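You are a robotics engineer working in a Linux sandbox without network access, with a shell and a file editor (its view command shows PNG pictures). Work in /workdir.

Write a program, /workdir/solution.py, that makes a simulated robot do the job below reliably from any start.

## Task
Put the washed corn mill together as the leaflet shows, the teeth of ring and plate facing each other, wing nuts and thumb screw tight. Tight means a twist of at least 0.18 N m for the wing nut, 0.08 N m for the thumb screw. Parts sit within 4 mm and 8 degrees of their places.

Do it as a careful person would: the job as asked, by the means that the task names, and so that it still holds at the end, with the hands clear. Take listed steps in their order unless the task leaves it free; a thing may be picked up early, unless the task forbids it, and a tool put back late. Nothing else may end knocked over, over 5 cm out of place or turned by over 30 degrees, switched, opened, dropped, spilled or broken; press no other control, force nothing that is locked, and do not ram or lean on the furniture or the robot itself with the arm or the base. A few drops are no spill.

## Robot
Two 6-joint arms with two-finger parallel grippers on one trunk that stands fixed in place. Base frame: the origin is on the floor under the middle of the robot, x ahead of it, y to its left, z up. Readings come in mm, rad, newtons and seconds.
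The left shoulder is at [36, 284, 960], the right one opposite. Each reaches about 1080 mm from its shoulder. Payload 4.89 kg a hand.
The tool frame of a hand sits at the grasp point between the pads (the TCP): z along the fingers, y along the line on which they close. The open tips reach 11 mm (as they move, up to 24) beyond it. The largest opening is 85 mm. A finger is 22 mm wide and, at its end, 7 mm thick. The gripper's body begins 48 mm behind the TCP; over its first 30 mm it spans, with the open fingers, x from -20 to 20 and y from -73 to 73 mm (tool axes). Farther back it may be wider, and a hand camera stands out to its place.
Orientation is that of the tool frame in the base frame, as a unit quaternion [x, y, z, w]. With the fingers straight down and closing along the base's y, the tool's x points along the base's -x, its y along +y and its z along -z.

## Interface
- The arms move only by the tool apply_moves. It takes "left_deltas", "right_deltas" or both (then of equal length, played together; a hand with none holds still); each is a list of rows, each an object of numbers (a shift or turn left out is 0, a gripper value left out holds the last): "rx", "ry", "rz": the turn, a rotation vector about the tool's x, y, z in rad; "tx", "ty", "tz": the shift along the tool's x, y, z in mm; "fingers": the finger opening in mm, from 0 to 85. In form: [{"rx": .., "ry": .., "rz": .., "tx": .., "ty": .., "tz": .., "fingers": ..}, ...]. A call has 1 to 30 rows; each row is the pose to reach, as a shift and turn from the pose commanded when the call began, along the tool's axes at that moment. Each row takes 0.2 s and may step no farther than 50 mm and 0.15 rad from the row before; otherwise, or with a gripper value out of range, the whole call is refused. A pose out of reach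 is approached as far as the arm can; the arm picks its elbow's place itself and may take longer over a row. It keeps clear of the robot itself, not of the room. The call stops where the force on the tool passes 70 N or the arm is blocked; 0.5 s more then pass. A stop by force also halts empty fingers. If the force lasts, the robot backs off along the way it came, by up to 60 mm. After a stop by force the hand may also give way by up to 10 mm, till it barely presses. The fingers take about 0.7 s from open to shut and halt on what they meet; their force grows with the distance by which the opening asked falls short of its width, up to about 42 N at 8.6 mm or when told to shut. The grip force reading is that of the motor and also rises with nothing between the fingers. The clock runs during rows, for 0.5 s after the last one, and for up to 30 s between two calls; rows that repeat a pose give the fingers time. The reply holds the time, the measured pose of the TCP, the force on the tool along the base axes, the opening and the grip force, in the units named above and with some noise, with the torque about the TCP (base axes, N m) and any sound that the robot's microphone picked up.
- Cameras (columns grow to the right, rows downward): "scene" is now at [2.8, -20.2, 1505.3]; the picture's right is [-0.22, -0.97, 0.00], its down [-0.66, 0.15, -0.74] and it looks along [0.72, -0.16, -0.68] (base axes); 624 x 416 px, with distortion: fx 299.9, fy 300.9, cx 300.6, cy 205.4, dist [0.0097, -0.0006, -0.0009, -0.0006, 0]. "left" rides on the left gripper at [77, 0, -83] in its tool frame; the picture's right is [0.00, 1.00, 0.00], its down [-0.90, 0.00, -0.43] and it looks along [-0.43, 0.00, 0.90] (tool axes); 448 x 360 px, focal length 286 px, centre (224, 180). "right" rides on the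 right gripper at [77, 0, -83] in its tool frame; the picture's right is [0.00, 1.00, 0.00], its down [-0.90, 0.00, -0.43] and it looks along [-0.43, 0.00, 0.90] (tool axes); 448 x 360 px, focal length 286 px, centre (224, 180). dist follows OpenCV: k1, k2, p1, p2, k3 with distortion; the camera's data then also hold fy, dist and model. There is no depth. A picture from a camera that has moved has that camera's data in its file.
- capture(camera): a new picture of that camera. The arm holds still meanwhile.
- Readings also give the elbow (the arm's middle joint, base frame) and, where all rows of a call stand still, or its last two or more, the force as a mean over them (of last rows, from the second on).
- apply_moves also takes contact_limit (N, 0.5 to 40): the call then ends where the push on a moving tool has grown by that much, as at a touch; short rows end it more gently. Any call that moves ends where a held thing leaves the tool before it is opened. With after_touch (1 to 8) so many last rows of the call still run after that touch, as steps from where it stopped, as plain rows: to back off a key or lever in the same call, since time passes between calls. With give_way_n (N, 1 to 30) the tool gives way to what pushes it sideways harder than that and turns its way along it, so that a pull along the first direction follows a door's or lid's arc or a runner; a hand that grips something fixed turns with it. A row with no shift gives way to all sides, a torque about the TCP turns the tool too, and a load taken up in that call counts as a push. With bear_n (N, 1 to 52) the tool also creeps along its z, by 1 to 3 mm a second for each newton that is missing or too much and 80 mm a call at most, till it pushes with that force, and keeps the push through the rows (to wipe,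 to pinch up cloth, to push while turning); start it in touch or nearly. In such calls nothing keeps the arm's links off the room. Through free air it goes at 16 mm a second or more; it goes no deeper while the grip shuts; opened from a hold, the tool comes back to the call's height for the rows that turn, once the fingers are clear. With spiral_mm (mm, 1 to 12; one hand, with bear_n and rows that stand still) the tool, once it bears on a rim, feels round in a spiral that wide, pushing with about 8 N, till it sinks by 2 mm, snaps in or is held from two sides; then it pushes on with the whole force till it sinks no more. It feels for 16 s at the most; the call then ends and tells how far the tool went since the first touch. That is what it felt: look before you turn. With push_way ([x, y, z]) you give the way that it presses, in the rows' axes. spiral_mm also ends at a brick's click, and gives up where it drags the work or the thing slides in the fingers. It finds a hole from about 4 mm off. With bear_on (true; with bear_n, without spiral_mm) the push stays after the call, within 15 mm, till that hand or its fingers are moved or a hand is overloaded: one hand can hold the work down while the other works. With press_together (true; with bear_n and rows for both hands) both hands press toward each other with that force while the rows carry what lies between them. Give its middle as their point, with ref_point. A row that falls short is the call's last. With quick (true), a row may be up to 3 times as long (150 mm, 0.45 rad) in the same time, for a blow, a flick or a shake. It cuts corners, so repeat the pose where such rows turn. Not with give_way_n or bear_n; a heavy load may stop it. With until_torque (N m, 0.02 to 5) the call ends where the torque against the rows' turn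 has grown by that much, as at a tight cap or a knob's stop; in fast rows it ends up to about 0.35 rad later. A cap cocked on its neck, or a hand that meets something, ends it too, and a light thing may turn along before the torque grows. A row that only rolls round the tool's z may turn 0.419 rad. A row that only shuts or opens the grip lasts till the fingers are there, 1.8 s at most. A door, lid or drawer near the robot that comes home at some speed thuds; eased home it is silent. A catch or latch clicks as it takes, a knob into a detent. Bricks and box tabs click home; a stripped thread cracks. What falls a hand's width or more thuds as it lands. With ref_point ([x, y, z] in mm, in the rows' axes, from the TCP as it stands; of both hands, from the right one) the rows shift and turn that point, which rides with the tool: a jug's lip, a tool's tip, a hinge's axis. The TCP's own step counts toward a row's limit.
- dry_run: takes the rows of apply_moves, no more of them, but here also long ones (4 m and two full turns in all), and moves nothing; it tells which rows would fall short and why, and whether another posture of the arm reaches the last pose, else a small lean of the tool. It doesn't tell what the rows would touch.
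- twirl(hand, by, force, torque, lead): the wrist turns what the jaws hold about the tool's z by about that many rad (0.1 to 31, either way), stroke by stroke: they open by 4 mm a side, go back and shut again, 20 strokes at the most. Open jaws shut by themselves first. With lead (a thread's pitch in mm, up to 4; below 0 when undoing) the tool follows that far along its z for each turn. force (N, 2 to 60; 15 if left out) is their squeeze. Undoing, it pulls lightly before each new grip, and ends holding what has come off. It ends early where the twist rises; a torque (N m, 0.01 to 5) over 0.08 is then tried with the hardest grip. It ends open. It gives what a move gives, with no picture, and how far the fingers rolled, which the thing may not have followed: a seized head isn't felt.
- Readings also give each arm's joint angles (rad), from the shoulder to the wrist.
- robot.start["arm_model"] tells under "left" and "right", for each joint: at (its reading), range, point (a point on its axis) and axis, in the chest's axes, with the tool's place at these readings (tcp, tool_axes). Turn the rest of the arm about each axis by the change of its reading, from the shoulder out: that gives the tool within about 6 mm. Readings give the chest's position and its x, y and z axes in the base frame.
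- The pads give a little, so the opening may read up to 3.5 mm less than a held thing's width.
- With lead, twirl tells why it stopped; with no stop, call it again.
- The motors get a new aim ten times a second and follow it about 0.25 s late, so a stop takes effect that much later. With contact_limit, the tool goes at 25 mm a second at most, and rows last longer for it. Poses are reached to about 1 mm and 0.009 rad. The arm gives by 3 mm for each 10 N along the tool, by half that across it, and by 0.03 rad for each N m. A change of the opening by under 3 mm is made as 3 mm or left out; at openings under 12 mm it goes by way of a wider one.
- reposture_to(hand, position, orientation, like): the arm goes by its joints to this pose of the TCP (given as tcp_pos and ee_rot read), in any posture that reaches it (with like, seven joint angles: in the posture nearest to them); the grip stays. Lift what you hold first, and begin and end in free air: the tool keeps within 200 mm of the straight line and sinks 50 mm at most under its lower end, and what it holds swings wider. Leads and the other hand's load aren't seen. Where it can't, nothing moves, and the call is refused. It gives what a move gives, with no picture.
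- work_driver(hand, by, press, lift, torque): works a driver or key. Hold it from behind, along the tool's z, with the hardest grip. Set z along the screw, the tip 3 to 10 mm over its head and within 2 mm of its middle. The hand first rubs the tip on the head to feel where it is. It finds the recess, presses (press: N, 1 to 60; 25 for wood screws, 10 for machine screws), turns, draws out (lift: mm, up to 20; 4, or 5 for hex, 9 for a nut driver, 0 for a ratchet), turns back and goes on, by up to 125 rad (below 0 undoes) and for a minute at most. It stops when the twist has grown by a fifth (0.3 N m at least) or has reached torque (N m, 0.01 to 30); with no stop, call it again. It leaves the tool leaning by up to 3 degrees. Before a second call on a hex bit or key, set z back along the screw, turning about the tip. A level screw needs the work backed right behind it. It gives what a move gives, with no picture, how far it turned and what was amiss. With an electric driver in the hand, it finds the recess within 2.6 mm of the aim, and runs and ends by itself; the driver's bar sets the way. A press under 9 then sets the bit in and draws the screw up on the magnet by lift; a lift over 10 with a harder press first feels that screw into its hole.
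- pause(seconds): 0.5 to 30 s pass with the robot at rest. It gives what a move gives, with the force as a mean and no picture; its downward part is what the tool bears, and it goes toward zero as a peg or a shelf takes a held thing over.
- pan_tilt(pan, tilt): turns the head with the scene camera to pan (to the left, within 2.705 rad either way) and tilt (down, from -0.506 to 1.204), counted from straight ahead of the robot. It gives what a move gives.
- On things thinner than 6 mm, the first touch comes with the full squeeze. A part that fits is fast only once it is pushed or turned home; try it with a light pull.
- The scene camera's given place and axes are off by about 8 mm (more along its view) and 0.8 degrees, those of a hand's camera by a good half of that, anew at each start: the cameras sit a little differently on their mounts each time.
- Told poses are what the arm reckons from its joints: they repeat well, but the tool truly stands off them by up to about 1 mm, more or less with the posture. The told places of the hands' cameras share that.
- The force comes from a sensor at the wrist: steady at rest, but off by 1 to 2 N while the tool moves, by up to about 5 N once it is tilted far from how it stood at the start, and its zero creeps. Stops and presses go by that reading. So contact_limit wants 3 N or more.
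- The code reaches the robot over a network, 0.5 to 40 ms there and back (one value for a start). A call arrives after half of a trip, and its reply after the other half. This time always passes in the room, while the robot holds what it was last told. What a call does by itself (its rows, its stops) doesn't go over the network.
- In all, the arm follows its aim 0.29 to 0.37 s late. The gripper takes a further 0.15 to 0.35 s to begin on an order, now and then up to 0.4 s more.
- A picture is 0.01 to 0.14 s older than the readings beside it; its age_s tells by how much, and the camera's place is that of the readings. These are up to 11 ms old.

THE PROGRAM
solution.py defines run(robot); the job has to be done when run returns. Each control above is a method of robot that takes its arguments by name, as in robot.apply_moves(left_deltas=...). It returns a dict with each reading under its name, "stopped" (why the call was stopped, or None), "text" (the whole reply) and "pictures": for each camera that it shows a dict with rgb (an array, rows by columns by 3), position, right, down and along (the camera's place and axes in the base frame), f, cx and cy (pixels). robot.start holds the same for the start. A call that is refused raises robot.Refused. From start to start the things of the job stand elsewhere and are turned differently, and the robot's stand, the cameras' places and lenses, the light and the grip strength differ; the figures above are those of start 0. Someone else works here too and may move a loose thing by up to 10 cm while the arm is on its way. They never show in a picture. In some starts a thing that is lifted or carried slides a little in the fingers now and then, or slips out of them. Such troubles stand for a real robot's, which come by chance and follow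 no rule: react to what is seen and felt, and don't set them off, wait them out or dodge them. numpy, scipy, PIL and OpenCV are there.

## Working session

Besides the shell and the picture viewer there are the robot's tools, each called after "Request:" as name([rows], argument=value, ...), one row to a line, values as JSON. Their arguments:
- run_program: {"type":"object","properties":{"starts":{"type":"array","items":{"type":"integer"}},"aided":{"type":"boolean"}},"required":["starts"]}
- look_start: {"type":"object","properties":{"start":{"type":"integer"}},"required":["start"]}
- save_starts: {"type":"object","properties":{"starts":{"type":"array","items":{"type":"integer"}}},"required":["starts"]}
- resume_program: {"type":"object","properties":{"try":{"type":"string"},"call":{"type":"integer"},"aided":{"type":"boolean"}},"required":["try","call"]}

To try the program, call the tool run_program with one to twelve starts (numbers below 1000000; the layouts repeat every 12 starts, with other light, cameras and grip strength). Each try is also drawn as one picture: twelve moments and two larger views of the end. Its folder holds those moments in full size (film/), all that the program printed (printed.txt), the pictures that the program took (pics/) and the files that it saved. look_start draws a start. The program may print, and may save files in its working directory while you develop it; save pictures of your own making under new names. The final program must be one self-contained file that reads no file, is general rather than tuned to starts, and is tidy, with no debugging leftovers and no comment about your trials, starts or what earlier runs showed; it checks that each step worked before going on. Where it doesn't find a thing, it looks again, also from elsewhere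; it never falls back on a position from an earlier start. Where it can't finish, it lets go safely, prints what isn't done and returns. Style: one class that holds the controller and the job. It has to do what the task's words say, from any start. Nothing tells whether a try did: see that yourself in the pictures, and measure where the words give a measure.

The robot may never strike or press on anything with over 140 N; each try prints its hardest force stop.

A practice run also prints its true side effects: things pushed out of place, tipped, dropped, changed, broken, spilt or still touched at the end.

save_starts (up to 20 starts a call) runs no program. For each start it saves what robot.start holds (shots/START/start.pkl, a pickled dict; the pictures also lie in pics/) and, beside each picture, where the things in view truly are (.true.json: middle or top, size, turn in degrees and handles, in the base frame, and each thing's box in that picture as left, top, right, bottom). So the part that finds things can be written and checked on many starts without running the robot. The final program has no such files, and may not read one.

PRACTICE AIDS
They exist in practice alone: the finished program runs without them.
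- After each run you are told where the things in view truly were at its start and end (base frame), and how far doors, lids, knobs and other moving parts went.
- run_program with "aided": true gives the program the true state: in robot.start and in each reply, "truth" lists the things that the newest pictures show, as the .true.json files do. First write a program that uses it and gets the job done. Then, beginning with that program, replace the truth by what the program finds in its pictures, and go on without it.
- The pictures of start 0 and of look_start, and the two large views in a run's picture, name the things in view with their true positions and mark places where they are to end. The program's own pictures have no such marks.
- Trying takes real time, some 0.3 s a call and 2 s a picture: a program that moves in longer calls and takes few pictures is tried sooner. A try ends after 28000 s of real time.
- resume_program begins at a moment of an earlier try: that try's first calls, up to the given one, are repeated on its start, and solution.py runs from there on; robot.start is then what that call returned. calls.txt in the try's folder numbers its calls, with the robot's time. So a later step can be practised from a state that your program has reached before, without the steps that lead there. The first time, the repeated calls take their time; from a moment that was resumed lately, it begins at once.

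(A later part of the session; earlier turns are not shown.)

```bash
cd /workdir && cat src/a_geometry.py src/b_models.py
```

```text
"""Puts the corn mill together with two arms, the head camera and the two hand cameras.

Lengths are in mm, angles in rad, and poses are 4 x 4 matrices in the robot's base frame unless
their name says otherwise. The bench frame has its origin on the table top under the face of the
mill's flange: x points to the back of the table, y along the barrel toward its mouth, z up.
"""
import itertools
from functools import partial
from types import SimpleNamespace

import cv2
import numpy as np
from scipy.spatial import ConvexHull, cKDTree
from scipy.spatial.transform import Rotation

X, Y, Z = np.eye(3)
HANDS = ("left", "right")
DEG = np.pi / 180
BOX_CORNERS = np.array(list(itertools.product((0, 1), repeat=3)))


# ---------------------------------------------------------------------------------------- poses

def unit(v):
    v = np.asarray(v, float)
    return v / np.maximum(np.linalg.norm(v, axis=-1, keepdims=True), 1e-12)


def norm(v):
    return np.linalg.norm(v, axis=-1)


def pose(axes=None, origin=(0, 0, 0)):
    matrix = np.eye(4)
    if axes is not None:
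        matrix[:3, :3] = axes
    matrix[:3, 3] = origin
    return matrix


def shift(vector):
    return pose(None, vector)


def turn(rotation_vector, about=(0, 0, 0)):
    axes = cv2.Rodrigues(np.asarray(rotation_vector, float))[0]
    return pose(axes, about - axes @ about)


def spin(axis, angle):
    c, s = np.cos(angle), np.sin(angle)
    return np.array((((1, 0, 0), (0, c, -s), (0, s, c)), ((c, 0, s), (0, 1, 0), (-s, 0, c)),
                     ((c, -s, 0), (s, c, 0), (0, 0, 1)))[axis])


def inverse(matrix):
    return pose(matrix[:3, :3].T, -matrix[:3, :3].T @ matrix[:3, 3])


def apply(matrix, points):
    return np.asarray(points) @ matrix[:3, :3].T + matrix[:3, 3]


def turn_of(matrix):
    return Rotation.from_matrix(matrix[:3, :3]).as_rotvec()


def small_move(six):
    """The pose for a shift (first three numbers) and a rotation vector (last three)."""
    return shift(six[:3]) @ turn(six[3:])


def six_of(matrix):
    return np.r_[matrix[:3, 3], turn_of(matrix)]


def frame(z, y, origin=(0, 0, 0)):
    """The pose with the given z axis whose y axis is as near as can be to the given one."""
    z = unit(z)
    x = unit(np.cross(y, z))
    return pose(np.c_[x, np.cross(z, x), z], origin)


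def angle_between(a, b):
    return float(np.arccos(np.clip(unit(a) @ unit(b), -1, 1)))


def swing(a, b):
    """The rotation vector of the shortest turn that takes direction a to direction b."""
    axis = np.cross(a, b)
    if norm(axis) < 1e-9:
        axis = np.cross(a, X if abs(unit(a)[0]) < 0.9 else Y)
    return unit(axis) * angle_between(a, b)


def direction(azimuth, lean):
    """The unit vector that leans from straight up toward an azimuth."""
    return np.array([np.sin(lean) * np.cos(azimuth), np.sin(lean) * np.sin(azimuth), np.cos(lean)])


def wrap(angle, period=2 * np.pi):
    return (angle + period / 2) % period - period / 2


def corners_of(low, high):
    return (low[:, None] + (high - low)[:, None] * BOX_CORNERS).reshape(-1, 3)


def box_distance(points, low, high):
    """Signed distances of points from boxes that are square to the axes; arrays broadcast."""
    beyond = np.maximum(low - points, points - high)
    return norm(np.maximum(beyond, 0)) + np.minimum(beyond.max(axis=-1), 0)


# --------------------------------------------------------------------------------------- solids

def hull(points, paint, crease=50 * DEG):
    """A convex piece: its corners, face planes, triangles, and edges with their two normals."""
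    points = np.asarray(points, float)
    shape = ConvexHull(points)
    normals = shape.equations[:, :3]
    face, corner = np.nonzero(shape.neighbors > np.arange(len(normals))[:, None])
    other = shape.neighbors[face, corner]
    bend = np.einsum("ij,ij->i", normals[face], normals[other])
    edges = np.stack([points[shape.simplices[face, (corner + 1) % 3]],
                      points[shape.simplices[face, (corner + 2) % 3]],
                      normals[face], normals[other]], axis=1)
    real = bend < 0.99999
    distinct = np.unique(shape.equations.round(4), axis=0, return_index=True)[1]
    return SimpleNamespace(corners=points[shape.vertices], planes=shape.equations[distinct],
                           triangles=points[shape.simplices], edges=edges[real],
                           sharp=bend[real] < np.cos(crease), paint=paint, bore=None)


def block(xs, ys, zs, paint, bevel=0.0):
    corners = np.array(list(itertools.product(xs, ys, zs)), float)
    if not bevel:
        return hull(corners, paint)
    inward = bevel * np.sign(corners.mean(axis=0) - corners)
    return hull(np.vstack([corners + inward * (1 - axis) for axis in (X, Y, Z)]), paint)


def slab(axis, span, outline, paint):
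    """A convex outline, given in the two other coordinates, drawn out along axis 0, 1 or 2."""
    return hull([np.insert(np.array(p, float), axis, end) for p in outline for end in span], paint)


def rod(axis, stations, widths, paint, at=(0, 0), bore=None, floor=0.0):
    """A round piece along axis 0, 1 or 2, with a diameter (and bore) at each of its stations."""
    def circles(places, diameters):
        count = 4 * int(np.ceil(np.sqrt(np.max(diameters)) * 1.3))
        angles = np.arange(count) * 2 * np.pi / count
        circle = np.c_[np.cos(angles), np.sin(angles)] / 2
        return np.vstack([np.insert(circle * width + at, axis, place, axis=1)
                          for place, width in zip(places, np.broadcast_to(diameters, len(places)))])

    piece = hull(circles(stations, widths), paint)
    if bore is not None:
        piece.bore = hull(circles((stations[0] + floor, *stations[1:]), bore), paint)
    return piece


def depth_in(piece, points):
    """How deep points lie in a piece's material; below zero outside of it."""
    depth = -(points @ piece.planes[:, :3].T + piece.planes[:, 3]).max(axis=1)
    return np.minimum(depth, -depth_in(piece.bore, points)) if piece.bore else depth


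def thin_out(points, spacing):
    return points[np.unique(np.floor(points / spacing), axis=0, return_index=True)[1]]


def skin_of(piece, spacing):
    """Points spread over a piece's surface."""
    points = []
    for a, b, c in np.vstack([piece.triangles] + ([piece.bore.triangles] if piece.bore else [])):
        a, b, c = min(((a, b, c), (b, c, a), (c, a, b)), key=lambda t: norm(t[1] - t[2]))
        along = np.linspace(0, 1, int(max(norm(b - a), norm(c - a)) / spacing) + 2)[:, None, None]
        across = np.linspace(b, c, int(norm(c - b) / spacing) + 2)
        points.append((a + along * (across - a)).reshape(-1, 3))
    points = np.vstack(points)
    if piece.bore:
        probes = 0.3 * np.array(list(itertools.product((-1, 1), repeat=3)))
        points = points[np.any([depth_in(piece, points + p) > 0 for p in probes], axis=0)]
    return points


def solid(pieces, spacing=1.5):
    """A thing made of convex pieces, with points along its edges. A piece without paint only
    takes up room."""
    edges = np.vstack([p.edges for p in pieces if p.paint]
                      + [p.bore.edges[p.bore.sharp] for p in pieces if p.bore])
    sharp = np.concatenate([p.sharp for p in pieces if p.paint])
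    rim = np.arange(len(edges)) >= len(sharp)
    sharp = np.r_[sharp, np.ones(rim.sum(), bool)]
    lengths = norm(edges[:, 1] - edges[:, 0])
    counts = np.maximum(1, np.round(lengths / spacing)).astype(int)
    index = np.repeat(np.arange(len(edges)), counts)
    share = np.concatenate([(np.arange(n) + 0.5) / n for n in counts])[:, None]
    points = edges[index, 0] * (1 - share) + edges[index, 1] * share
    outside = np.all([depth_in(p, points) < 0.05 for p in pieces], axis=0)
    index, points = index[outside], points[outside]
    corners = np.vstack([p.corners for p in pieces])
    middle = (corners.min(axis=0) + corners.max(axis=0)) / 2
    for piece in pieces:
        piece.middle = (piece.corners.min(axis=0) + piece.corners.max(axis=0)) / 2
        piece.radius = norm(piece.corners - piece.middle).max()
    return SimpleNamespace(
        pieces=pieces, points=points, tangents=unit(edges[index, 1] - edges[index, 0]),
        normals=edges[index, 2:], sharp=sharp[index], rim=rim[index],
        lengths=(lengths / counts)[index], corners=corners[ConvexHull(corners).vertices],
        middle=middle, radius=norm(corners - middle).max(), spacing=spacing, skin=None)


def skin(shape):
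    if shape.skin is None:
        shape.skin = thin_out(np.vstack([skin_of(p, shape.spacing) for p in shape.pieces]),
                              shape.spacing)
    return shape.skin


def crossing(piece, eye, rays):
    """Where rays from an eye enter and leave a convex piece, in multiples of their lengths."""
    height = (piece.planes[:, :3] @ eye + piece.planes[:, 3])[:, None]
    slope = piece.planes[:, :3] @ rays.T
    slope[np.abs(slope) < 1e-9] = 1e-9
    where = -height / slope
    return np.where(slope < 0, where, 0).max(axis=0), np.where(slope > 0, where, 1e9).min(axis=0)


def first_hit(shape, eye, rays, graze=0.0):
    """For unit rays: the distance to the solid (inf for a miss) and the piece that is met."""
    nearest, met = np.full(len(rays), np.inf), np.full(len(rays), -1)
    for number, piece in enumerate(shape.pieces):
        toward = piece.middle - eye
        near = np.nonzero(toward @ toward - (rays @ toward) ** 2 < piece.radius ** 2)[0]
        if not len(near):
            continue
        enter, leave = crossing(piece, eye, rays[near])
        if piece.bore:
            first, last = crossing(piece.bore, eye, rays[near])
            enter = np.where((first < enter + 0.01) & (last > enter), last, enter)
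        hit = (leave > enter + graze + 0.02) & (enter < nearest[near])
        nearest[near[hit]], met[near[hit]] = enter[hit], number
    return nearest, met


def hidden_by(shape, eye, points):
    sight = points - eye
    return first_hit(shape, eye, unit(sight), graze=0.3)[0] < norm(sight) - 0.6


# ------------------------------------------------------------------------- the mill and its parts

TABLE_TOP = 740.0
AXIS = 149.8  # the height of the barrel's axis
STUD_X, STUD_Y, STUD_FOOT, STUD_TOP = 52.2, 58.6, AXIS - 24.4, AXIS - 3.3
THROAT_Y, THROAT_TOP = -45.1, AXIS + 41.4
RACK_X, RACK_TOP, BOARD_TOP = -205.1, 7.6, 10.3
LEAFLET_LEAN = 0.47
WORK_AREA = np.array([(-290, -540), (170, 390)])
SCAN_POINTS = np.array([(-180, -90, 0), (-180, -270, 0), (-180, -450, 0), (50, -430, 0), (50, -220, 0),
                        (-180, 90, 0), (-180, 270, 0), (50, 300, 0), (50, 130, 0)], float)
FLOORS = (((RACK_X - 32.7, RACK_X + 32.7), (-348.3, 270.9), (0, RACK_TOP)),  # rack
          ((-64.9, 64.9), (-119.7, 85.7), (0, BOARD_TOP)),                   # mill's board
          ((20.2, 69), (-314.6, -255.2), (0, 7.6)))                          # foot of crank stand


def room_boxes(leaflet):
    """What stands round the mill's end of the table, as (pose, low, high) in the bench frame."""
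    level = pose()
    stairs = shift((0, -369, 577)) @ turn(0.574 * X)
    pump_leaflet = shift((141, 390, 0)) @ turn(LEAFLET_LEAN * Y)
    boxes = [(level, (-295, -548, -740), (520, 915, 0)),          # table
             (level, (-360, 950, -740), (600, 1500, 1200)),       # side wall
             (level, (-250, 535, 0), (40, 900, 175)),             # pump
             (level, (-215, 363, 0), (5, 540, 26)),               # tray and impeller
             (pump_leaflet, (0, -215, 0), (12, 215, 305)),
             (leaflet, (-10, -222, 0), (12, 222, 310)),
             (stairs, (-101, -1500, -3), (600, 1500, 400)),       # stringers
             (stairs, (-250, -1500, 105), (600, 1500, 1200))]     # treads and railing
    boxes += [(level, *np.transpose(spans)) for spans in FLOORS]
    return (np.array([inverse(b[0]) for b in boxes]), np.array([b[1] for b in boxes], float),
            np.array([b[2] for b in boxes], float))


def mill_body():
    on_axis = (0, AXIS)
    column = [((-89.6, 20), (-38.4, 20)), ((-73.7, 48.5), (-48.4, 48.5)),
              ((-70.1, 100), (-44.4, 100)), ((-76.3, 128.2), (-28.5, 128.2))]
    pieces = [rod(1, (-84, 7.1), 37, "steel", on_axis, bore=33),
              rod(1, (-90.5, -5.9), 45.8, "steel", on_axis, bore=35, floor=7),
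              rod(1, (-5.9, 0), 61.7, "steel", on_axis, bore=35),
              rod(1, (-105.1, -90), 27.6, "steel", on_axis, bore=14.7),
              rod(2, (AXIS + 12, THROAT_TOP), 42, "steel", (0, THROAT_Y), bore=31),
              block((-37.9, 37.9), (-98.1, -30.8), (9, 20), "steel", 1),
              block(*FLOORS[1], "pine"), rod(2, (BOARD_TOP, 14.3), 60, "pine", (0, 21), bore=51)]
    pieces += [slab(0, (-9, 9), low + high, "steel") for low, high in itertools.pairwise(column)]
    for s in (1, -1):
        pieces += [block((s * 44.1, s * 60.4), (-10, 70), (AXIS - 33.7, STUD_FOOT), "steel", 1),
                   block((s * 22, s * 60.4), (-13.4, -0.7), (AXIS - 33.7, AXIS - 6.5), "steel", 1),
                   rod(2, (STUD_FOOT, STUD_TOP), 5.4, "steel", (s * STUD_X, STUD_Y))]
    return solid(pieces, 2)


def stands():
    """The drying rack with its slots and cradles, and the stands for crank and hopper."""
    pieces = [block(*FLOORS[0], "pine"), block(*FLOORS[2], "pine"),
              rod(2, (RACK_TOP, 19), 15.4, "pine", (RACK_X, -325.6), bore=7),
              block((34.5, 54.7), (-273.5, -258.5), (7, 147), "pine"),
              rod(1, (-312.3, -273), 13.7, "pine", (44.6, 135.4)),
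              rod(2, (0, 20), 58, "pine", (-86, -319.5), bore=32)]
    pieces += [block((RACK_X - 16, RACK_X + 16), (y - 2.4, y + 2.4), (RACK_TOP, 21), "pine")
               for y in (28.3, 14.9, -37.2, -49.5)]
    chocks = (((15, 22.7), (18, 25), 13), ((15, 22.7), (-47, -40), 13), ((12, 18), (152, 203), 12),
              ((8, 14), (-105, -89), 11), ((9, 15), (-157, -145), 11))
    pieces += [block(RACK_X + s * np.array(xs), ys, (RACK_TOP, top), "pine")
               for xs, ys, top in chocks for s in (1, -1)]
    return solid(pieces, 2.5)


def grip(at, across, width, play=4.0, cost=0.0):
    """A place to hold a part by; its middle may lie up to `play` beside that of the pads."""
    return SimpleNamespace(at=np.array(at, float), across=across, width=width, play=play, cost=cost)


def kind_of(name, pieces, rests, grips, round_=False, twins=(), spacing=1.5, teeth=0, handy=1):
    """A kind of part. Rests are the directions in it that can point up while it lies still; the
    first `handy` ones are those to lay it down in. Twins are the half turns that leave it looking the same, teeth the side of z that has them."""
    shape = solid(pieces, spacing)
    cell = np.sqrt(shape.radius) / 3.2
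    return SimpleNamespace(name=name, shape=shape, cell=cell, points=thin_out(skin(shape), 0.8 * cell),
                           coarse=thin_out(skin(shape), 1.6 * cell), grasps=None,
                           paint=pieces[0].paint, paints={p.paint for p in pieces} - {None},
                           rests=unit(rests), grips=grips, round=round_, teeth=teeth, handy=handy,
                           twins=[pose()] + [turn(np.pi * axis) for axis in twins])


def part_kinds():
    wing = [(6, 2.3), (17, 9.5), (17, 19), (15.5, 20.6), (8.4, 20.6), (6, 13)]
    yield kind_of("auger", [rod(2, (-97, -95.5, 95.5, 97), (11, 14, 14, 11), "steel"),
                         rod(2, (-30.5, 56.5), 19, "steel"), rod(2, (-24, 50), 25, None),
                         rod(2, (-21, -20), 31.6, None), rod(2, (46, 47), 31.6, None)],
               [X], [grip((0, 0, 76), X, 14, 0)], round_=True, spacing=2)
    yield kind_of("ring", [rod(2, (0, 6.6), 58, "iron", bore=39.6)], [X, Z, -Z],
               [grip((0, 0, 3.3), X, 58, 9.5)], round_=True, teeth=1)
    yield kind_of("plate", [rod(2, (0, 6.6), 58, "iron", bore=16.4),
                         rod(2, (6.6, 18.5), 24, "iron", bore=16.4)],
               [Z, X, (0.47, 0, -0.88), -Z, (1, 0, 0.3), (1, 0, -0.3)],
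               [grip((0, 0, 3.3), X, 58, 8), grip((0, 0, 13), X, 24, 8)], round_=True, teeth=-1, handy=2)
    yield kind_of("collar", [rod(2, (-7.8, 7.8), 21.8, "brass", bore=15)], [X, Z],
               [grip((0, 0, 0), X, 21.8, 7), grip((0, 0, 0), Z, 15.6, cost=2)], round_=True, twins=[X], spacing=1)
    yield kind_of("yoke", [block((-64.2, 64.2), (-10.8, 10.8), (0, 8.8), "steel"),
                        block((-10.7, 10.7), (-8.7, 8.7), (6, 36.7), "steel", 1.3),
                        rod(1, (-12.3, 30.8), 7.2, "steel", (0, 24)),
                        rod(1, (8.7, 14.1), 15.7, "brass", (0, 24)),
                        rod(1, (30.8, 40), 21.3, "brass", (0, 24))]
               + [rod(2, (8, 8.81), 7.3, "steel", (s * STUD_X, 0)) for s in (1, -1)],
               [Z, (0, 1, 0.1), (0, -0.4, 0.9), (0, -0.6, -0.8), (0.46, 0, -0.89), (-0.46, 0, -0.89)],
               [grip((0, 0, 25), X, 21.4), grip((0, 35.4, 24), X, 21.3, cost=2)]
               + [grip((s * 27, 0, 6), Y, 21.6, cost=3) for s in (1, -1)])
    yield kind_of("wing nut", [rod(2, (0, 11.7), 15, "brass", bore=6.4)]
               + [slab(1, (-1.8, 1.8), [(s * x, z) for x, z in wing], "brass") for s in (1, -1)],
               [Y, Z, -Z, (0, 0.87, -0.5), (0.34, 0.93, 0.1), (-0.34, 0.93, 0.1)],
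               [grip((0, 0, 14.3), X, 34, 8), grip((0, 0, 10.3), Z, 20.6, 0, cost=4)],
               twins=[Z], spacing=1)
    yield kind_of("spacer", [rod(2, (-6.1, 6.1), 27.2, "nylon", bore=16.5)], [X, Z],
               [grip((0, 0, 0), X, 27.2, 8), grip((0, 0, 0), Z, 12.2, cost=2)], round_=True, twins=[X], spacing=1)
    yield kind_of("crank", [rod(1, (-70.5, -52.3, -24.6, -3.7), (18.2, 25.4, 23.8, 15.8), "red",
                             (0, -100)),
                         rod(1, (-9.7, 9.7), 26, "steel", bore=16),
                         rod(2, (9, 23.9), 15.8, "steel", bore=8.3),
                         block((-6.4, 6.4), (-1, 7), (-100, -10), "steel", 1),
                         rod(1, (-3.7, 6.5), 20, "steel", (0, -100))],
               [Z, (1, 0, -0.03), (-1, 0, -0.03), (0, -1, -0.03)],
               [grip((0, 0, 0), spin(1, roll * DEG) @ X, 26) for roll in (0, 20, -20)])
    yield kind_of("thumb screw", [block((-11.7, 11.7), (-2.4, 2.4), (3.6, 19), "brass", 0.8),
                               rod(2, (0, 3.2), 12.4, "brass"), rod(2, (-9.4, 0), 5.3, "steel")],
               [(0, 0.97, -0.23), (0, 0.94, 0.34), (0.35, 0.92, -0.15), (-0.35, 0.92, -0.15), Z],
               [grip((0, 0, 10), X, 23.6, 9)]
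               + [grip((0, 0, 4.8), unit((0, s * 0.23, 1)), 28.4, 0, cost=4) for s in (1, -1)], twins=[Z], spacing=1)
    yield kind_of("hopper", [rod(2, (15, 61.4), (40, 97.8), "steel", bore=(23.8, 92)),
                          rod(2, (0, 15), 30, "steel", bore=23.8),
                          rod(2, (61.4, 76), 97.8, "steel", bore=92)],
               [Z, -Z, (0.87, 0, 0.48)], [grip((46.8, 0, 69), X, 4.2)], round_=True, spacing=2)
    yield kind_of("lid", [rod(2, (7.7, 12.5), 99.8, "red"), rod(2, (0, 7.7), 88, "red"),
                       rod(2, (12.5, 20), 17.8, "red"),
                       rod(2, (20, 23, 33.6, 35.6), (17.8, 23.6, 23.6, 18.6), "red")],
               [Z, -Z, (0.5, 0, -0.87)], [grip((0, 0, 28.3), X, 23.6)], round_=True, spacing=2)
    yield kind_of("cup", [rod(2, (0, 35.2), (46.7, 60.4), "blue", bore=(42.8, 57), floor=3)],
               [Z, -Z, (0.98, 0, 0.19)], [grip((0, 0, 33), X, 60)], round_=True)


MILL, STANDS = mill_body(), stands()
KINDS = {part.name: part for part in part_kinds()}
SEARCH_ORDER = ("cup", "lid", "crank", "hopper", "ring", "yoke", "auger", "plate", "spacer",
                "wing nut", "thumb screw", "collar")
RING_IN_RACK = frame(Y, Z, (RACK_X - 1, 18.4, 36.6))
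STANDS_HOLD = {"crank": shift((44.6, -299.4, 134.8)) @ turn(0.02 * X), "ring": RING_IN_RACK}


def leaflet_steps():
    """The parts in the leaflet's order. Each has its seat and the way out of it, in the frame of
    the bench or of the part that it sits on, and the length over which it is guided there."""
    def part(name, seat, out, guided, clear=0.0, on=None, tight=0.0):
        return SimpleNamespace(kind=KINDS[name], seat=seat, out=out, guided=guided, on=on,
                               clear=max(clear, guided) + 10, tight=tight, pose=None, fitted=False)

    def on_axis(y):
        return frame(Y, Z, (0, y, AXIS))

    crank = part("crank", shift((0, -127, AXIS)), -Y, 33.2)
    hopper = part("hopper", shift((0, THROAT_Y, THROAT_TOP - 15)), Z, 15)
    return [part("auger", on_axis(-53.5), Y, 85, clear=158),
            part("ring", on_axis(0), Y, 7.1, clear=43.5),
            part("plate", on_axis(7.5), Y, 36),
            part("collar", on_axis(33.8), Y, 17.5),
            part("yoke", shift((0, STUD_Y, STUD_FOOT)), Z, 21.1),
            *[part("wing nut", shift((s * STUD_X, STUD_Y, STUD_FOOT + 8.8)), Z, 12.3, tight=0.18)
              for s in (1, -1)],
            part("spacer", on_axis(-111.2), -Y, 45.4),
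            crank,
            part("thumb screw", shift(23.9 * Z), Z, 9.4, on=crank, tight=0.08),
            hopper,
            part("lid", shift(68.3 * Z), Z, 7.7, on=hopper),
            part("cup", shift((0, 21, BOARD_TOP)), Z, 4)]
```

```bash
cd /workdir && cat src/c_arm.py src/e_motion.py
```

```text
# ------------------------------------------------------------------------------------------ arms
# Joint vectors hold the six joints that move. The left arm is the mirror image of the right one.

ARM_BASE = np.array([60.0, -420.0, 960.0])
UPPER_ARM, FOREARM, SIDE_STEP, WRIST_LINK, HAND_LENGTH = 425.0, 392.0, 134.0, 100.0, 242.0
JOINT_LOW = np.array([-2.0, -1.5, 0.16, -1.05, -2.85, -2.98])
JOINT_HIGH = np.array([2.0, 1.9, 2.7, 4.66, 2.85, 2.98])
JOINT_WEIGHT = np.array([1.5, 1.5, 1.0, 0.6, 0.6, 0.3])
STRAIGHT_WRIST = 0.22  # with the fifth joint nearer to zero, a tool pose leaves the posture open
FINGERS_DOWN = np.diag([-1.0, 1.0, -1.0])
MIRROR = {"right": np.eye(4), "left": np.diag([1.0, -1.0, 1.0, 1.0])}
CAMERA_MOUNT = frame((-0.4305, 0, 0.9026), (-0.9026, 0, -0.4305), (76.5, 0, -84.0))
OPEN = 85.0
JOINT_LEVER = np.array([700.0, 600.0, 400.0, 280.0, 250.0, 100.0])
FOLDED = np.array([-0.7, -0.5, 2.1, 1.6, 1.57, 0.0])  # out of the head camera's sight
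TRUNK = (np.array([(-150, -560, 0), (-150, -90, 0)]), np.array([(190, 560, 830), (90, 90, 1650)]))
TRAVEL_MARGIN = 14.0
TRAVEL_HEIGHT = TABLE_TOP + 90  # above every loose part, wherever it may have been put


def arm_chain(hand, joints):
    """The tool's pose, and the points that the arm's links run through."""
    swivel, lift, elbow, pitch, yaw, roll = joints
    at_elbow = UPPER_ARM * np.array([np.sin(lift), 0, np.cos(lift)])
    at_wrist = at_elbow + FOREARM * np.array([np.sin(lift + elbow), 0, np.cos(lift + elbow)])
    wrist = spin(1, lift + elbow - pitch)
    axes = wrist @ spin(0, np.pi / 2 - yaw) @ spin(2, -roll) @ FINGERS_DOWN
    last = at_wrist + SIDE_STEP * Y + WRIST_LINK * wrist[:, 0]
    points = [138 * Y, at_elbow + 138 * Y, at_elbow + 7 * Y, at_wrist + 7 * Y,
              at_wrist + SIDE_STEP * Y, last, last + 110 * axes[:, 2]]
    base = MIRROR[hand] @ pose(spin(2, swivel), ARM_BASE)
    return base @ pose(axes, last + HAND_LENGTH * axes[:, 2]) @ MIRROR[hand], apply(base, points)


def joints_for(hand, tool, side=1):
    """The joints for a tool pose, with the wrist bent to one side (1 or -1), or None."""
    tool = MIRROR[hand] @ tool @ MIRROR[hand]
    wrist = tool[:3, 3] - HAND_LENGTH * tool[:3, 2] - ARM_BASE
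    out = np.hypot(wrist[0], wrist[1])
    if out < SIDE_STEP + 20:
        return None
    swivel = np.arctan2(wrist[1], wrist[0]) - np.arcsin(SIDE_STEP / out)
    axes = spin(2, -swivel) @ tool[:3, :3] @ FINGERS_DOWN
    yaw = side * np.arccos(min(1.0, max(-1.0, -axes[1, 2])))
    slope = np.arctan2(side * axes[0, 2], side * axes[2, 2])
    ahead = np.sqrt(out ** 2 - SIDE_STEP ** 2) - WRIST_LINK * np.cos(slope)
    up = wrist[2] + WRIST_LINK * np.sin(slope)
    bend = (ahead ** 2 + up ** 2 - UPPER_ARM ** 2 - FOREARM ** 2) / (2 * UPPER_ARM * FOREARM)
    if abs(bend) > 1 or abs(yaw) < STRAIGHT_WRIST:
        return None
    elbow = np.arccos(bend)
    lift = np.arctan2(ahead, up) - np.arctan2(FOREARM * np.sin(elbow), UPPER_ARM + FOREARM * bend)
    rest = (spin(1, slope) @ spin(0, np.pi / 2 - yaw)).T @ axes
    joints = np.array([swivel, lift, elbow, wrap(lift + elbow - slope - 1.8) + 1.8, yaw,
                       -np.arctan2(rest[1, 0], rest[0, 0])])
    return joints if np.all((joints > JOINT_LOW) & (joints < JOINT_HIGH)) else None


def arm_ball_table():
    """Balls that cover the arm: their middles as blends of the chain's points, and their radii."""
    links = ((0, 8, 62), (1, 3, 78), (2, 10, 48), (3, 3, 46), (4, 2, 46), (5, 3, 44))
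    knots = np.eye(7)
    balls = [((1 - s) * knots[first] + s * knots[first + 1], radius)
             for first, count, radius in links for s in np.arange(1, count + 1) / count]
    balls += [(knots[joint], 60) for joint in (3, 4, 5)]
    return np.array([b[0] for b in balls]), np.array([b[1] for b in balls], float)


ARM_BLEND, ARM_RADII = arm_ball_table()
LONG_LINKS = slice(0, 19)  # the balls of the upper arm and forearm, which the hand can fold onto


def arm_points(hand, joints):
    tool, chain = arm_chain(hand, joints)
    return np.vstack([ARM_BLEND @ chain, apply(tool, [-20 * Z])])


FOLDED_ARMS = {hand: arm_points(hand, FOLDED) for hand in HANDS}


def tip_reach(opening):
    """How far the finger tips stand beyond the TCP at an opening."""
    return np.sqrt(57.5 ** 2 - (opening / 2 - 5.6) ** 2) - 33.0


def hand_boxes(narrow, wide):
    """Boxes (low and high corners, tool frame) round the hand between two openings."""
    inner, outer = narrow / 2, wide / 2
    long, short = tip_reach(max(narrow, 11.0)), tip_reach(wide)
    finger = [((-11, inner, short - 38), (11, outer + 8, long)),
              ((-8, inner + 6, short - 38), (8, outer + 14, long - 17)),
              ((-19.5, inner + 1, short - 58), (19.5, outer + 20, long - 36)),
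              ((-14, inner + 8, short - 60), (14, outer + 31, long - 42)),
              ((-19.5, max(inner - 14, 0), -95), (19.5, max(outer + 31, 62), long - 53))]
    other = [((low[0], -high[1], low[2]), (high[0], -low[1], high[2])) for low, high in finger]
    body = [((-31, -43, -90), (31, 43, -62)), ((-38, -43, -145), (38, 43, -80)),
            ((30, -26, -130), (104, 26, -70))]
    boxes = np.array(finger + other + body, float)
    return boxes[:, 0], boxes[:, 1]


def other(hand):
    return HANDS[hand == "left"]


def effort(start, goal):
    """A measure of the way between two postures; passing the straight wrist counts extra."""
    return np.abs(goal - start) @ JOINT_WEIGHT + 1.5 * (start[4] * goal[4] < 0)


def strain(joints):
    """A cost for postures near the joints' ends, the stretched elbow or the straight wrist."""
    margins = np.r_[joints - JOINT_LOW, JOINT_HIGH - joints, abs(joints[4]) - STRAIGHT_WRIST]
    return 5 * np.maximum(0.3 - margins, 0).sum()


def legs(start, goal):
    """The postures of a joint move; through the straight wrist only the fifth joint turns."""
    if start[4] * goal[4] > 0:
        return [start, goal]
    before = start + (goal - start) * start[4] / (start[4] - goal[4])
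    after = before.copy()
    after[4] = 0.3 * np.sign(goal[4])
    before[4] = -after[4]
    return [start, before, after, goal]


def sweep(hand, start, goal):
    """Tool poses, one for each row, along a straight line in joint space."""
    flips = start[4] * goal[4] < 0
    for count in itertools.count(7 if flips else 1, 2 if flips else 1):
        tools = [arm_chain(hand, joints)[0] for joints in np.linspace(start, goal, count + 1)]
        steps = np.array([six_of(inverse(a) @ b) for a, b in itertools.pairwise(tools)])
        if (norm(steps[:, :3]).max() < 44 and norm(steps[:, 3:]).max() < 0.135
                and np.abs(goal - start).max() / count < 0.2):
            return tools[1:]


def line(start, goal, step, turn_step=0.13):
    """Tool poses, one for each row, along a straight line."""
    six = six_of(inverse(start) @ goal)
    count = int(max(norm(six[:3]) / step, norm(six[3:]) / turn_step)) + 1
    return [start @ small_move(six * share) for share in np.arange(1, count + 1) / count]


def finger_poses(opening):
    """The two fingers in the tool frame; a finger's origin is at the tip of its gripping face."""
    tip = shift((0, opening / 2, tip_reach(opening)))
    return tip, turn(np.pi * Z) @ tip


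FINGER = solid([block((-11.4, 11.4), (-0.3, 7), (-38, 0.4), "black"),
                slab(0, (-7.5, 7.5), [(6, -2), (9, -2), (14, -20), (16, -45), (6, -45)], "black"),
                slab(0, (-20, 20), [(1, -39), (18, -36), (60, -62), (60, -90), (-8, -90)], "black")])


# ---------------------------------------------------------------------------------------- grasps

ROOM_TO_OPEN = 10.0  # the fingers come and go this much wider than the part


def gap_to(boxes, points):
    """The least distance between the hand's boxes and points in the tool frame."""
    return box_distance(points[:, None], *boxes).min()


def grasps_of(kind):
    """The ways to hold a part: its pose in the tool frame, with what goes with that."""
    grasps = []
    for place in kind.grips:
        square = frame(np.cross(place.across, Y if abs(place.across[1]) < 0.9 else X),
                       place.across, place.at)
        for flip, roll, aside, depth in itertools.product(
                (0,) if kind.round and not place.at[0] else (0, np.pi), np.arange(0, 360, 10) * DEG,
                np.unique(place.play * np.array([-1, -0.6, 0, 0.6, 1])), (2.5, 4.5, 7, 11)):
            tool = (square @ turn(roll * Y) @ turn(flip * Z)
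                    @ shift((aside, 0, depth - tip_reach(place.width))))
            grasps.append(SimpleNamespace(held=inverse(tool), tool=tool, grip=place, sound=None,
                                          cost=place.cost + (aside / 8) ** 2 + 10 / depth))
    return grasps


def is_sound(kind, grasp):
    """Whether only the pads touch the part in a grasp."""
    if grasp.sound is None:
        width = grasp.grip.width
        gaps = box_distance(apply(grasp.held, kind.coarse)[:, None],
                            *hand_boxes(width, width + ROOM_TO_OPEN)).min(axis=0)
        grasp.sound = bool(gaps[[0, 5]].min() > -0.7 and np.delete(gaps, [0, 5]).min() > 1.5)
    return grasp.sound


def lies_low(kind, where):
    """Whether a part lies so flat that the finger tips have to go right down to the table."""
    return kind.name in ("wing nut", "thumb screw") and abs(where[2, 1]) > 0.7


def alike(kind, where, any_turn=False):
    """The poses that are as good as a given one."""
    if kind.round and abs(where[2, 2]) < 0.999:
        where = frame(where[:3, 2], Z, where[:3, 3])
    angles = np.arange(24) * 15 * DEG if kind.round or any_turn else [0]
    twins = kind.twins[:1] if any_turn else kind.twins
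    return [where @ twin @ turn(angle * Z) for twin in twins for angle in angles]


def nearest_alike(part, goal, where):
    """Of the poses that are as good as the goal, the one that is least turned from a given one."""
    goal = max((goal @ twin for twin in part.kind.twins), key=lambda option: option[:3, 2] @ where[:3, 2])
    if part.kind.round or part.tight:
        return pose((turn(swing(where[:3, 2], goal[:3, 2])) @ where)[:3, :3], goal[:3, 3])
    return goal


def site_for(kind, poses, out, most_lean=100 * DEG):
    """A place where a part is taken or put, in one of several poses, and the shift that frees it.

    For each hand, grasp, wrist side and pose, `costs` holds a lower bound of the visit's cost.
    """
    if kind.grasps is None:
        kind.grasps = grasps_of(kind)
    tools = np.array(poses) @ np.array([grasp.tool for grasp in kind.grasps])[:, None]
    lean = np.arccos(np.clip(-tools[..., 2, 2], -1, 1))
    corners = {place.width: corners_of(*hand_boxes(place.width, place.width + ROOM_TO_OPEN))
               for place in kind.grips}
    lowest = np.array([(row[:, 2, :3] @ corners[grasp.grip.width].T).min(axis=1) + row[:, 2, 3]
                       for grasp, row in zip(kind.grasps, tools)])
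    cost = np.where((lowest > TABLE_TOP - 1) & (lean < most_lean), 1.5 * lean ** 2, np.inf)
    costs = np.tile(np.stack([cost, cost + 0.7], axis=1), (2, 1, 1, 1))
    return SimpleNamespace(kind=kind, poses=poses, tools=tools, out=out, costs=costs, checks={},
                           visits={}, clearances={})


class Setback(Exception):
    """A step did not come out as it should."""


class MillAssembler:
    """Moves the arms, finds the parts and puts them together."""

    def __init__(self, robot):
        self.robot = robot
        self.state = dict(robot.start)
        self.random = np.random.default_rng(0)
        self.aim = {hand: self.tool(hand) for hand in HANDS}
        self.told_mount = {hand: inverse(self.tool(hand))
                           @ make_view(robot.start["pictures"][hand]).pose for hand in HANDS}
        self.mount = dict(self.told_mount)
        self.hands = []
        self.parts = leaflet_steps()
        self.load = {hand: None for hand in HANDS}
        self.bench = None
        self.room = None
        self.cloud = None

    # ------------------------------------------------------------------------------- readings

    def tool(self, hand):
        return pose(Rotation.from_quat(self.state[hand + "_ee_rot"]).as_matrix(),
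                    self.state[hand + "_tcp_pos"])

    def joints(self, hand):
        return np.delete(self.state[hand + "_joint angles"], 2)

    def side(self, hand):
        return 1 if self.joints(hand)[4] > 0 else -1

    def opening(self, hand):
        return float(np.clip(self.state[hand + "_gripper_width"], 0, OPEN + 0.5))

    def force(self, hand):
        return np.array(self.state[hand + "_contact_force"], float)

    def torque(self, hand):
        return np.array(self.state[hand + "_ft_torque"], float)

    # ------------------------------------------------------------------------------ clearance

    def room_distance(self, points):
        frames, low, high = self.room
        frames = frames @ inverse(self.bench)
        local = points @ frames[:, :3, :3].transpose(0, 2, 1) + frames[:, None, :3, 3]
        return box_distance(local, low[:, None], high[:, None]).min(axis=0)

    def arm_is_clear(self, hand, tool, chain, margin=12.0):
        balls = ARM_BLEND @ chain
        ends = apply(tool, [(0, 0, 0), (0, 45, -55), (0, -45, -55), (77, 0, -95)])
        if np.any(norm(balls[LONG_LINKS, None] - ends) < ARM_RADII[LONG_LINKS, None] + 55):
            return False
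        others = (FOLDED_ARMS[other(hand)] if self.bench is not None
                  else arm_points(other(hand), self.joints(other(hand))))
        if norm(np.vstack([balls, ends])[:, None] - others).min() < 190:
            return False
        if box_distance(np.vstack([balls[11:], ends])[:, None], *TRUNK).min() < 90:
            return False
        if self.bench is None:
            return True
        return bool(np.all(self.room_distance(balls) > ARM_RADII + 12)
                    and np.all(self.cloud.query(balls, distance_upper_bound=92)[0] > ARM_RADII + margin))

    def points_clearance(self, points, enough):
        return min(enough, self.room_distance(points).min(),
                   self.cloud.query(points, distance_upper_bound=enough)[0].min())

    def hand_clearance(self, tool, boxes, enough):
        """The hand's distance from the room and the things, up to what is enough."""
        low, high = boxes
        least = min(enough, self.room_distance(apply(tool, corners_of(low, high))).min())
        middles, radii = apply(tool, (low + high) / 2), norm(high - low) / 2 + enough
        near = self.cloud.query(middles, distance_upper_bound=radii.max())[0] < radii
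        for box in np.nonzero(near)[0]:
            if least < 0:
                break
            points = self.cloud.data[self.cloud.query_ball_point(middles[box], radii[box])]
            points = (points - tool[:3, 3]) @ tool[:3, :3]
            least = min(least, box_distance(points, low[box], high[box]).min())
        return least

    def may_travel(self, hand, joints, opening, load=None, margin=TRAVEL_MARGIN):
        """Whether a posture lies in free air. The load is given as points in the tool frame."""
        tool, chain = arm_chain(hand, joints)
        if not self.arm_is_clear(hand, tool, chain):
            return False
        if self.bench is None:
            return True
        boxes = hand_boxes(opening, opening)
        if apply(tool, corners_of(*boxes))[:, 2].min() < TRAVEL_HEIGHT + margin - TRAVEL_MARGIN:
            return False
        if load is not None:
            points = apply(tool, load)
            if (points[:, 2].min() < TRAVEL_HEIGHT + margin - TRAVEL_MARGIN
                    or self.points_clearance(points, margin) < margin):
                return False
        return self.hand_clearance(tool, boxes, margin) >= margin

    # ---------------------------------------------------------------------------------- moves

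    def send(self, hand, tools, fingers=None, **options):
        """Plays tool poses as rows. Tells whether the hand got to the last one."""
        for first in range(0, len(tools), 30):
            rows = [dict(zip(("tx", "ty", "tz", "rx", "ry", "rz"),
                             six_of(inverse(self.aim[hand]) @ tool).round(5).tolist()))
                    for tool in tools[first:first + 30]]
            if fingers is not None:
                rows[0]["fingers"] = float(np.clip(fingers, 0, OPEN))
            self.state = self.robot.apply_moves(**{hand + "_deltas": rows}, **options)
            if self.state["stopped"] or "out of reach" in self.state["text"]:
                self.aim[hand] = self.tool(hand)
                return False
            goal = tools[first + len(rows) - 1]
            self.aim[hand] = goal @ small_move(0.3 * six_of(inverse(goal) @ self.tool(hand)))
        return True

    def slide(self, hand, goal, step=40.0, rest=0, **options):
        """Moves the tool in a straight line."""
        return self.send(hand, line(self.aim[hand], goal, step) + [goal] * rest, **options)

    def set_fingers(self, hand, opening):
        self.send(hand, [self.aim[hand]], fingers=opening)

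    def leg_is_clear(self, hand, start, goal):
        for a, b in itertools.pairwise(legs(start, goal)):
            count = int(np.abs(b - a) @ JOINT_LEVER / 25) + 2
            for share in self.random.permutation(np.linspace(0, 1, count)[1:]):
                if not self.may_travel(hand, a + share * (b - a), self.opening(hand), self.load[hand]):
                    return False
        return True

    def route(self, hand, start, goal):
        """Postures from start to goal with clear legs between them, grown from both ends."""
        if self.leg_is_clear(hand, start, goal):
            return [start, goal]
        trees = [[start]], [[goal]]
        for attempt in range(500):
            grown, facing = trees[attempt % 2], trees[1 - attempt % 2]
            path = grown[self.random.integers(len(grown))]
            via = path[-1] + self.random.normal(size=6) * (0.1 + attempt / 400) / JOINT_WEIGHT ** 0.5
            via[1:3] += (FOLDED[1:3] - via[1:3]) * self.random.uniform(0, 0.5)
            via = np.clip(via, JOINT_LOW, JOINT_HIGH)
            if abs(via[4]) < 0.3 or not self.leg_is_clear(hand, path[-1], via):
                continue
            grown.append(path + [via])
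            nearest = min(facing, key=lambda p: effort(p[-1], via))
            if self.leg_is_clear(hand, nearest[-1], via):
                whole = grown[-1] + nearest[::-1]
                return self.shortened(hand, whole[::-1] if attempt % 2 else whole)
        return None

    def shortened(self, hand, path):
        for skip in range(len(path) - 1, 1, -1):
            if self.leg_is_clear(hand, path[0], path[skip]):
                return path[:1] + self.shortened(hand, path[skip:])
        return path if len(path) < 3 else path[:1] + self.shortened(hand, path[1:])

    def travel(self, hand, goal):
        """Takes the arm to a posture through free air. Tells whether it got there."""
        path = self.route(hand, self.joints(hand), goal)
        if path is None:
            return False
        tools = [tool for leg in itertools.pairwise(path) for a, b in itertools.pairwise(legs(*leg))
                 for tool in sweep(hand, a, b)]
        return self.send(hand, tools + tools[-1:])

    # -------------------------------------------------------------------------------- looking

    def picture(self, hand):
        data = self.robot.capture(camera=hand)["pictures"][hand]
        view = make_view(data)
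        view.hand, view.opening = hand, self.opening(hand)
        view.tool = view.pose @ inverse(self.told_mount[hand])
        view.mount = self.mount[hand]
        view.pose = view.tool @ view.mount
        return view

    def viewpoint(self, hand, target, toward, distance, slack, size):
        """A clear posture in which the hand's camera sees a point from about a direction. Farther
        from the point than the size, nothing stands in the line of sight."""
        here, found = self.joints(hand), []
        for attempt in range(400):
            stray = self.random.normal(size=3) * slack * attempt / 800
            line_of_sight = -unit(toward + stray)
            camera = frame(line_of_sight, unit(self.random.normal(size=3)),
                           target - distance * line_of_sight) @ turn(-0.1 * X)
            between = target - np.arange(size + 20, distance, 10)[:, None] * line_of_sight
            if np.any(self.cloud.query(between, distance_upper_bound=16)[0] < 16):
                continue
            for side in (1, -1):
                joints = joints_for(hand, camera @ inverse(CAMERA_MOUNT), side)
                if joints is not None:
                    cost = effort(here, joints) + 8 * angle_between(toward, -line_of_sight)
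                    found.append((cost, joints))
        for _, joints in sorted(found, key=lambda item: item[0])[:150]:
            if self.may_travel(hand, joints, OPEN, margin=TRAVEL_MARGIN + 5):
                return joints
        return None
```

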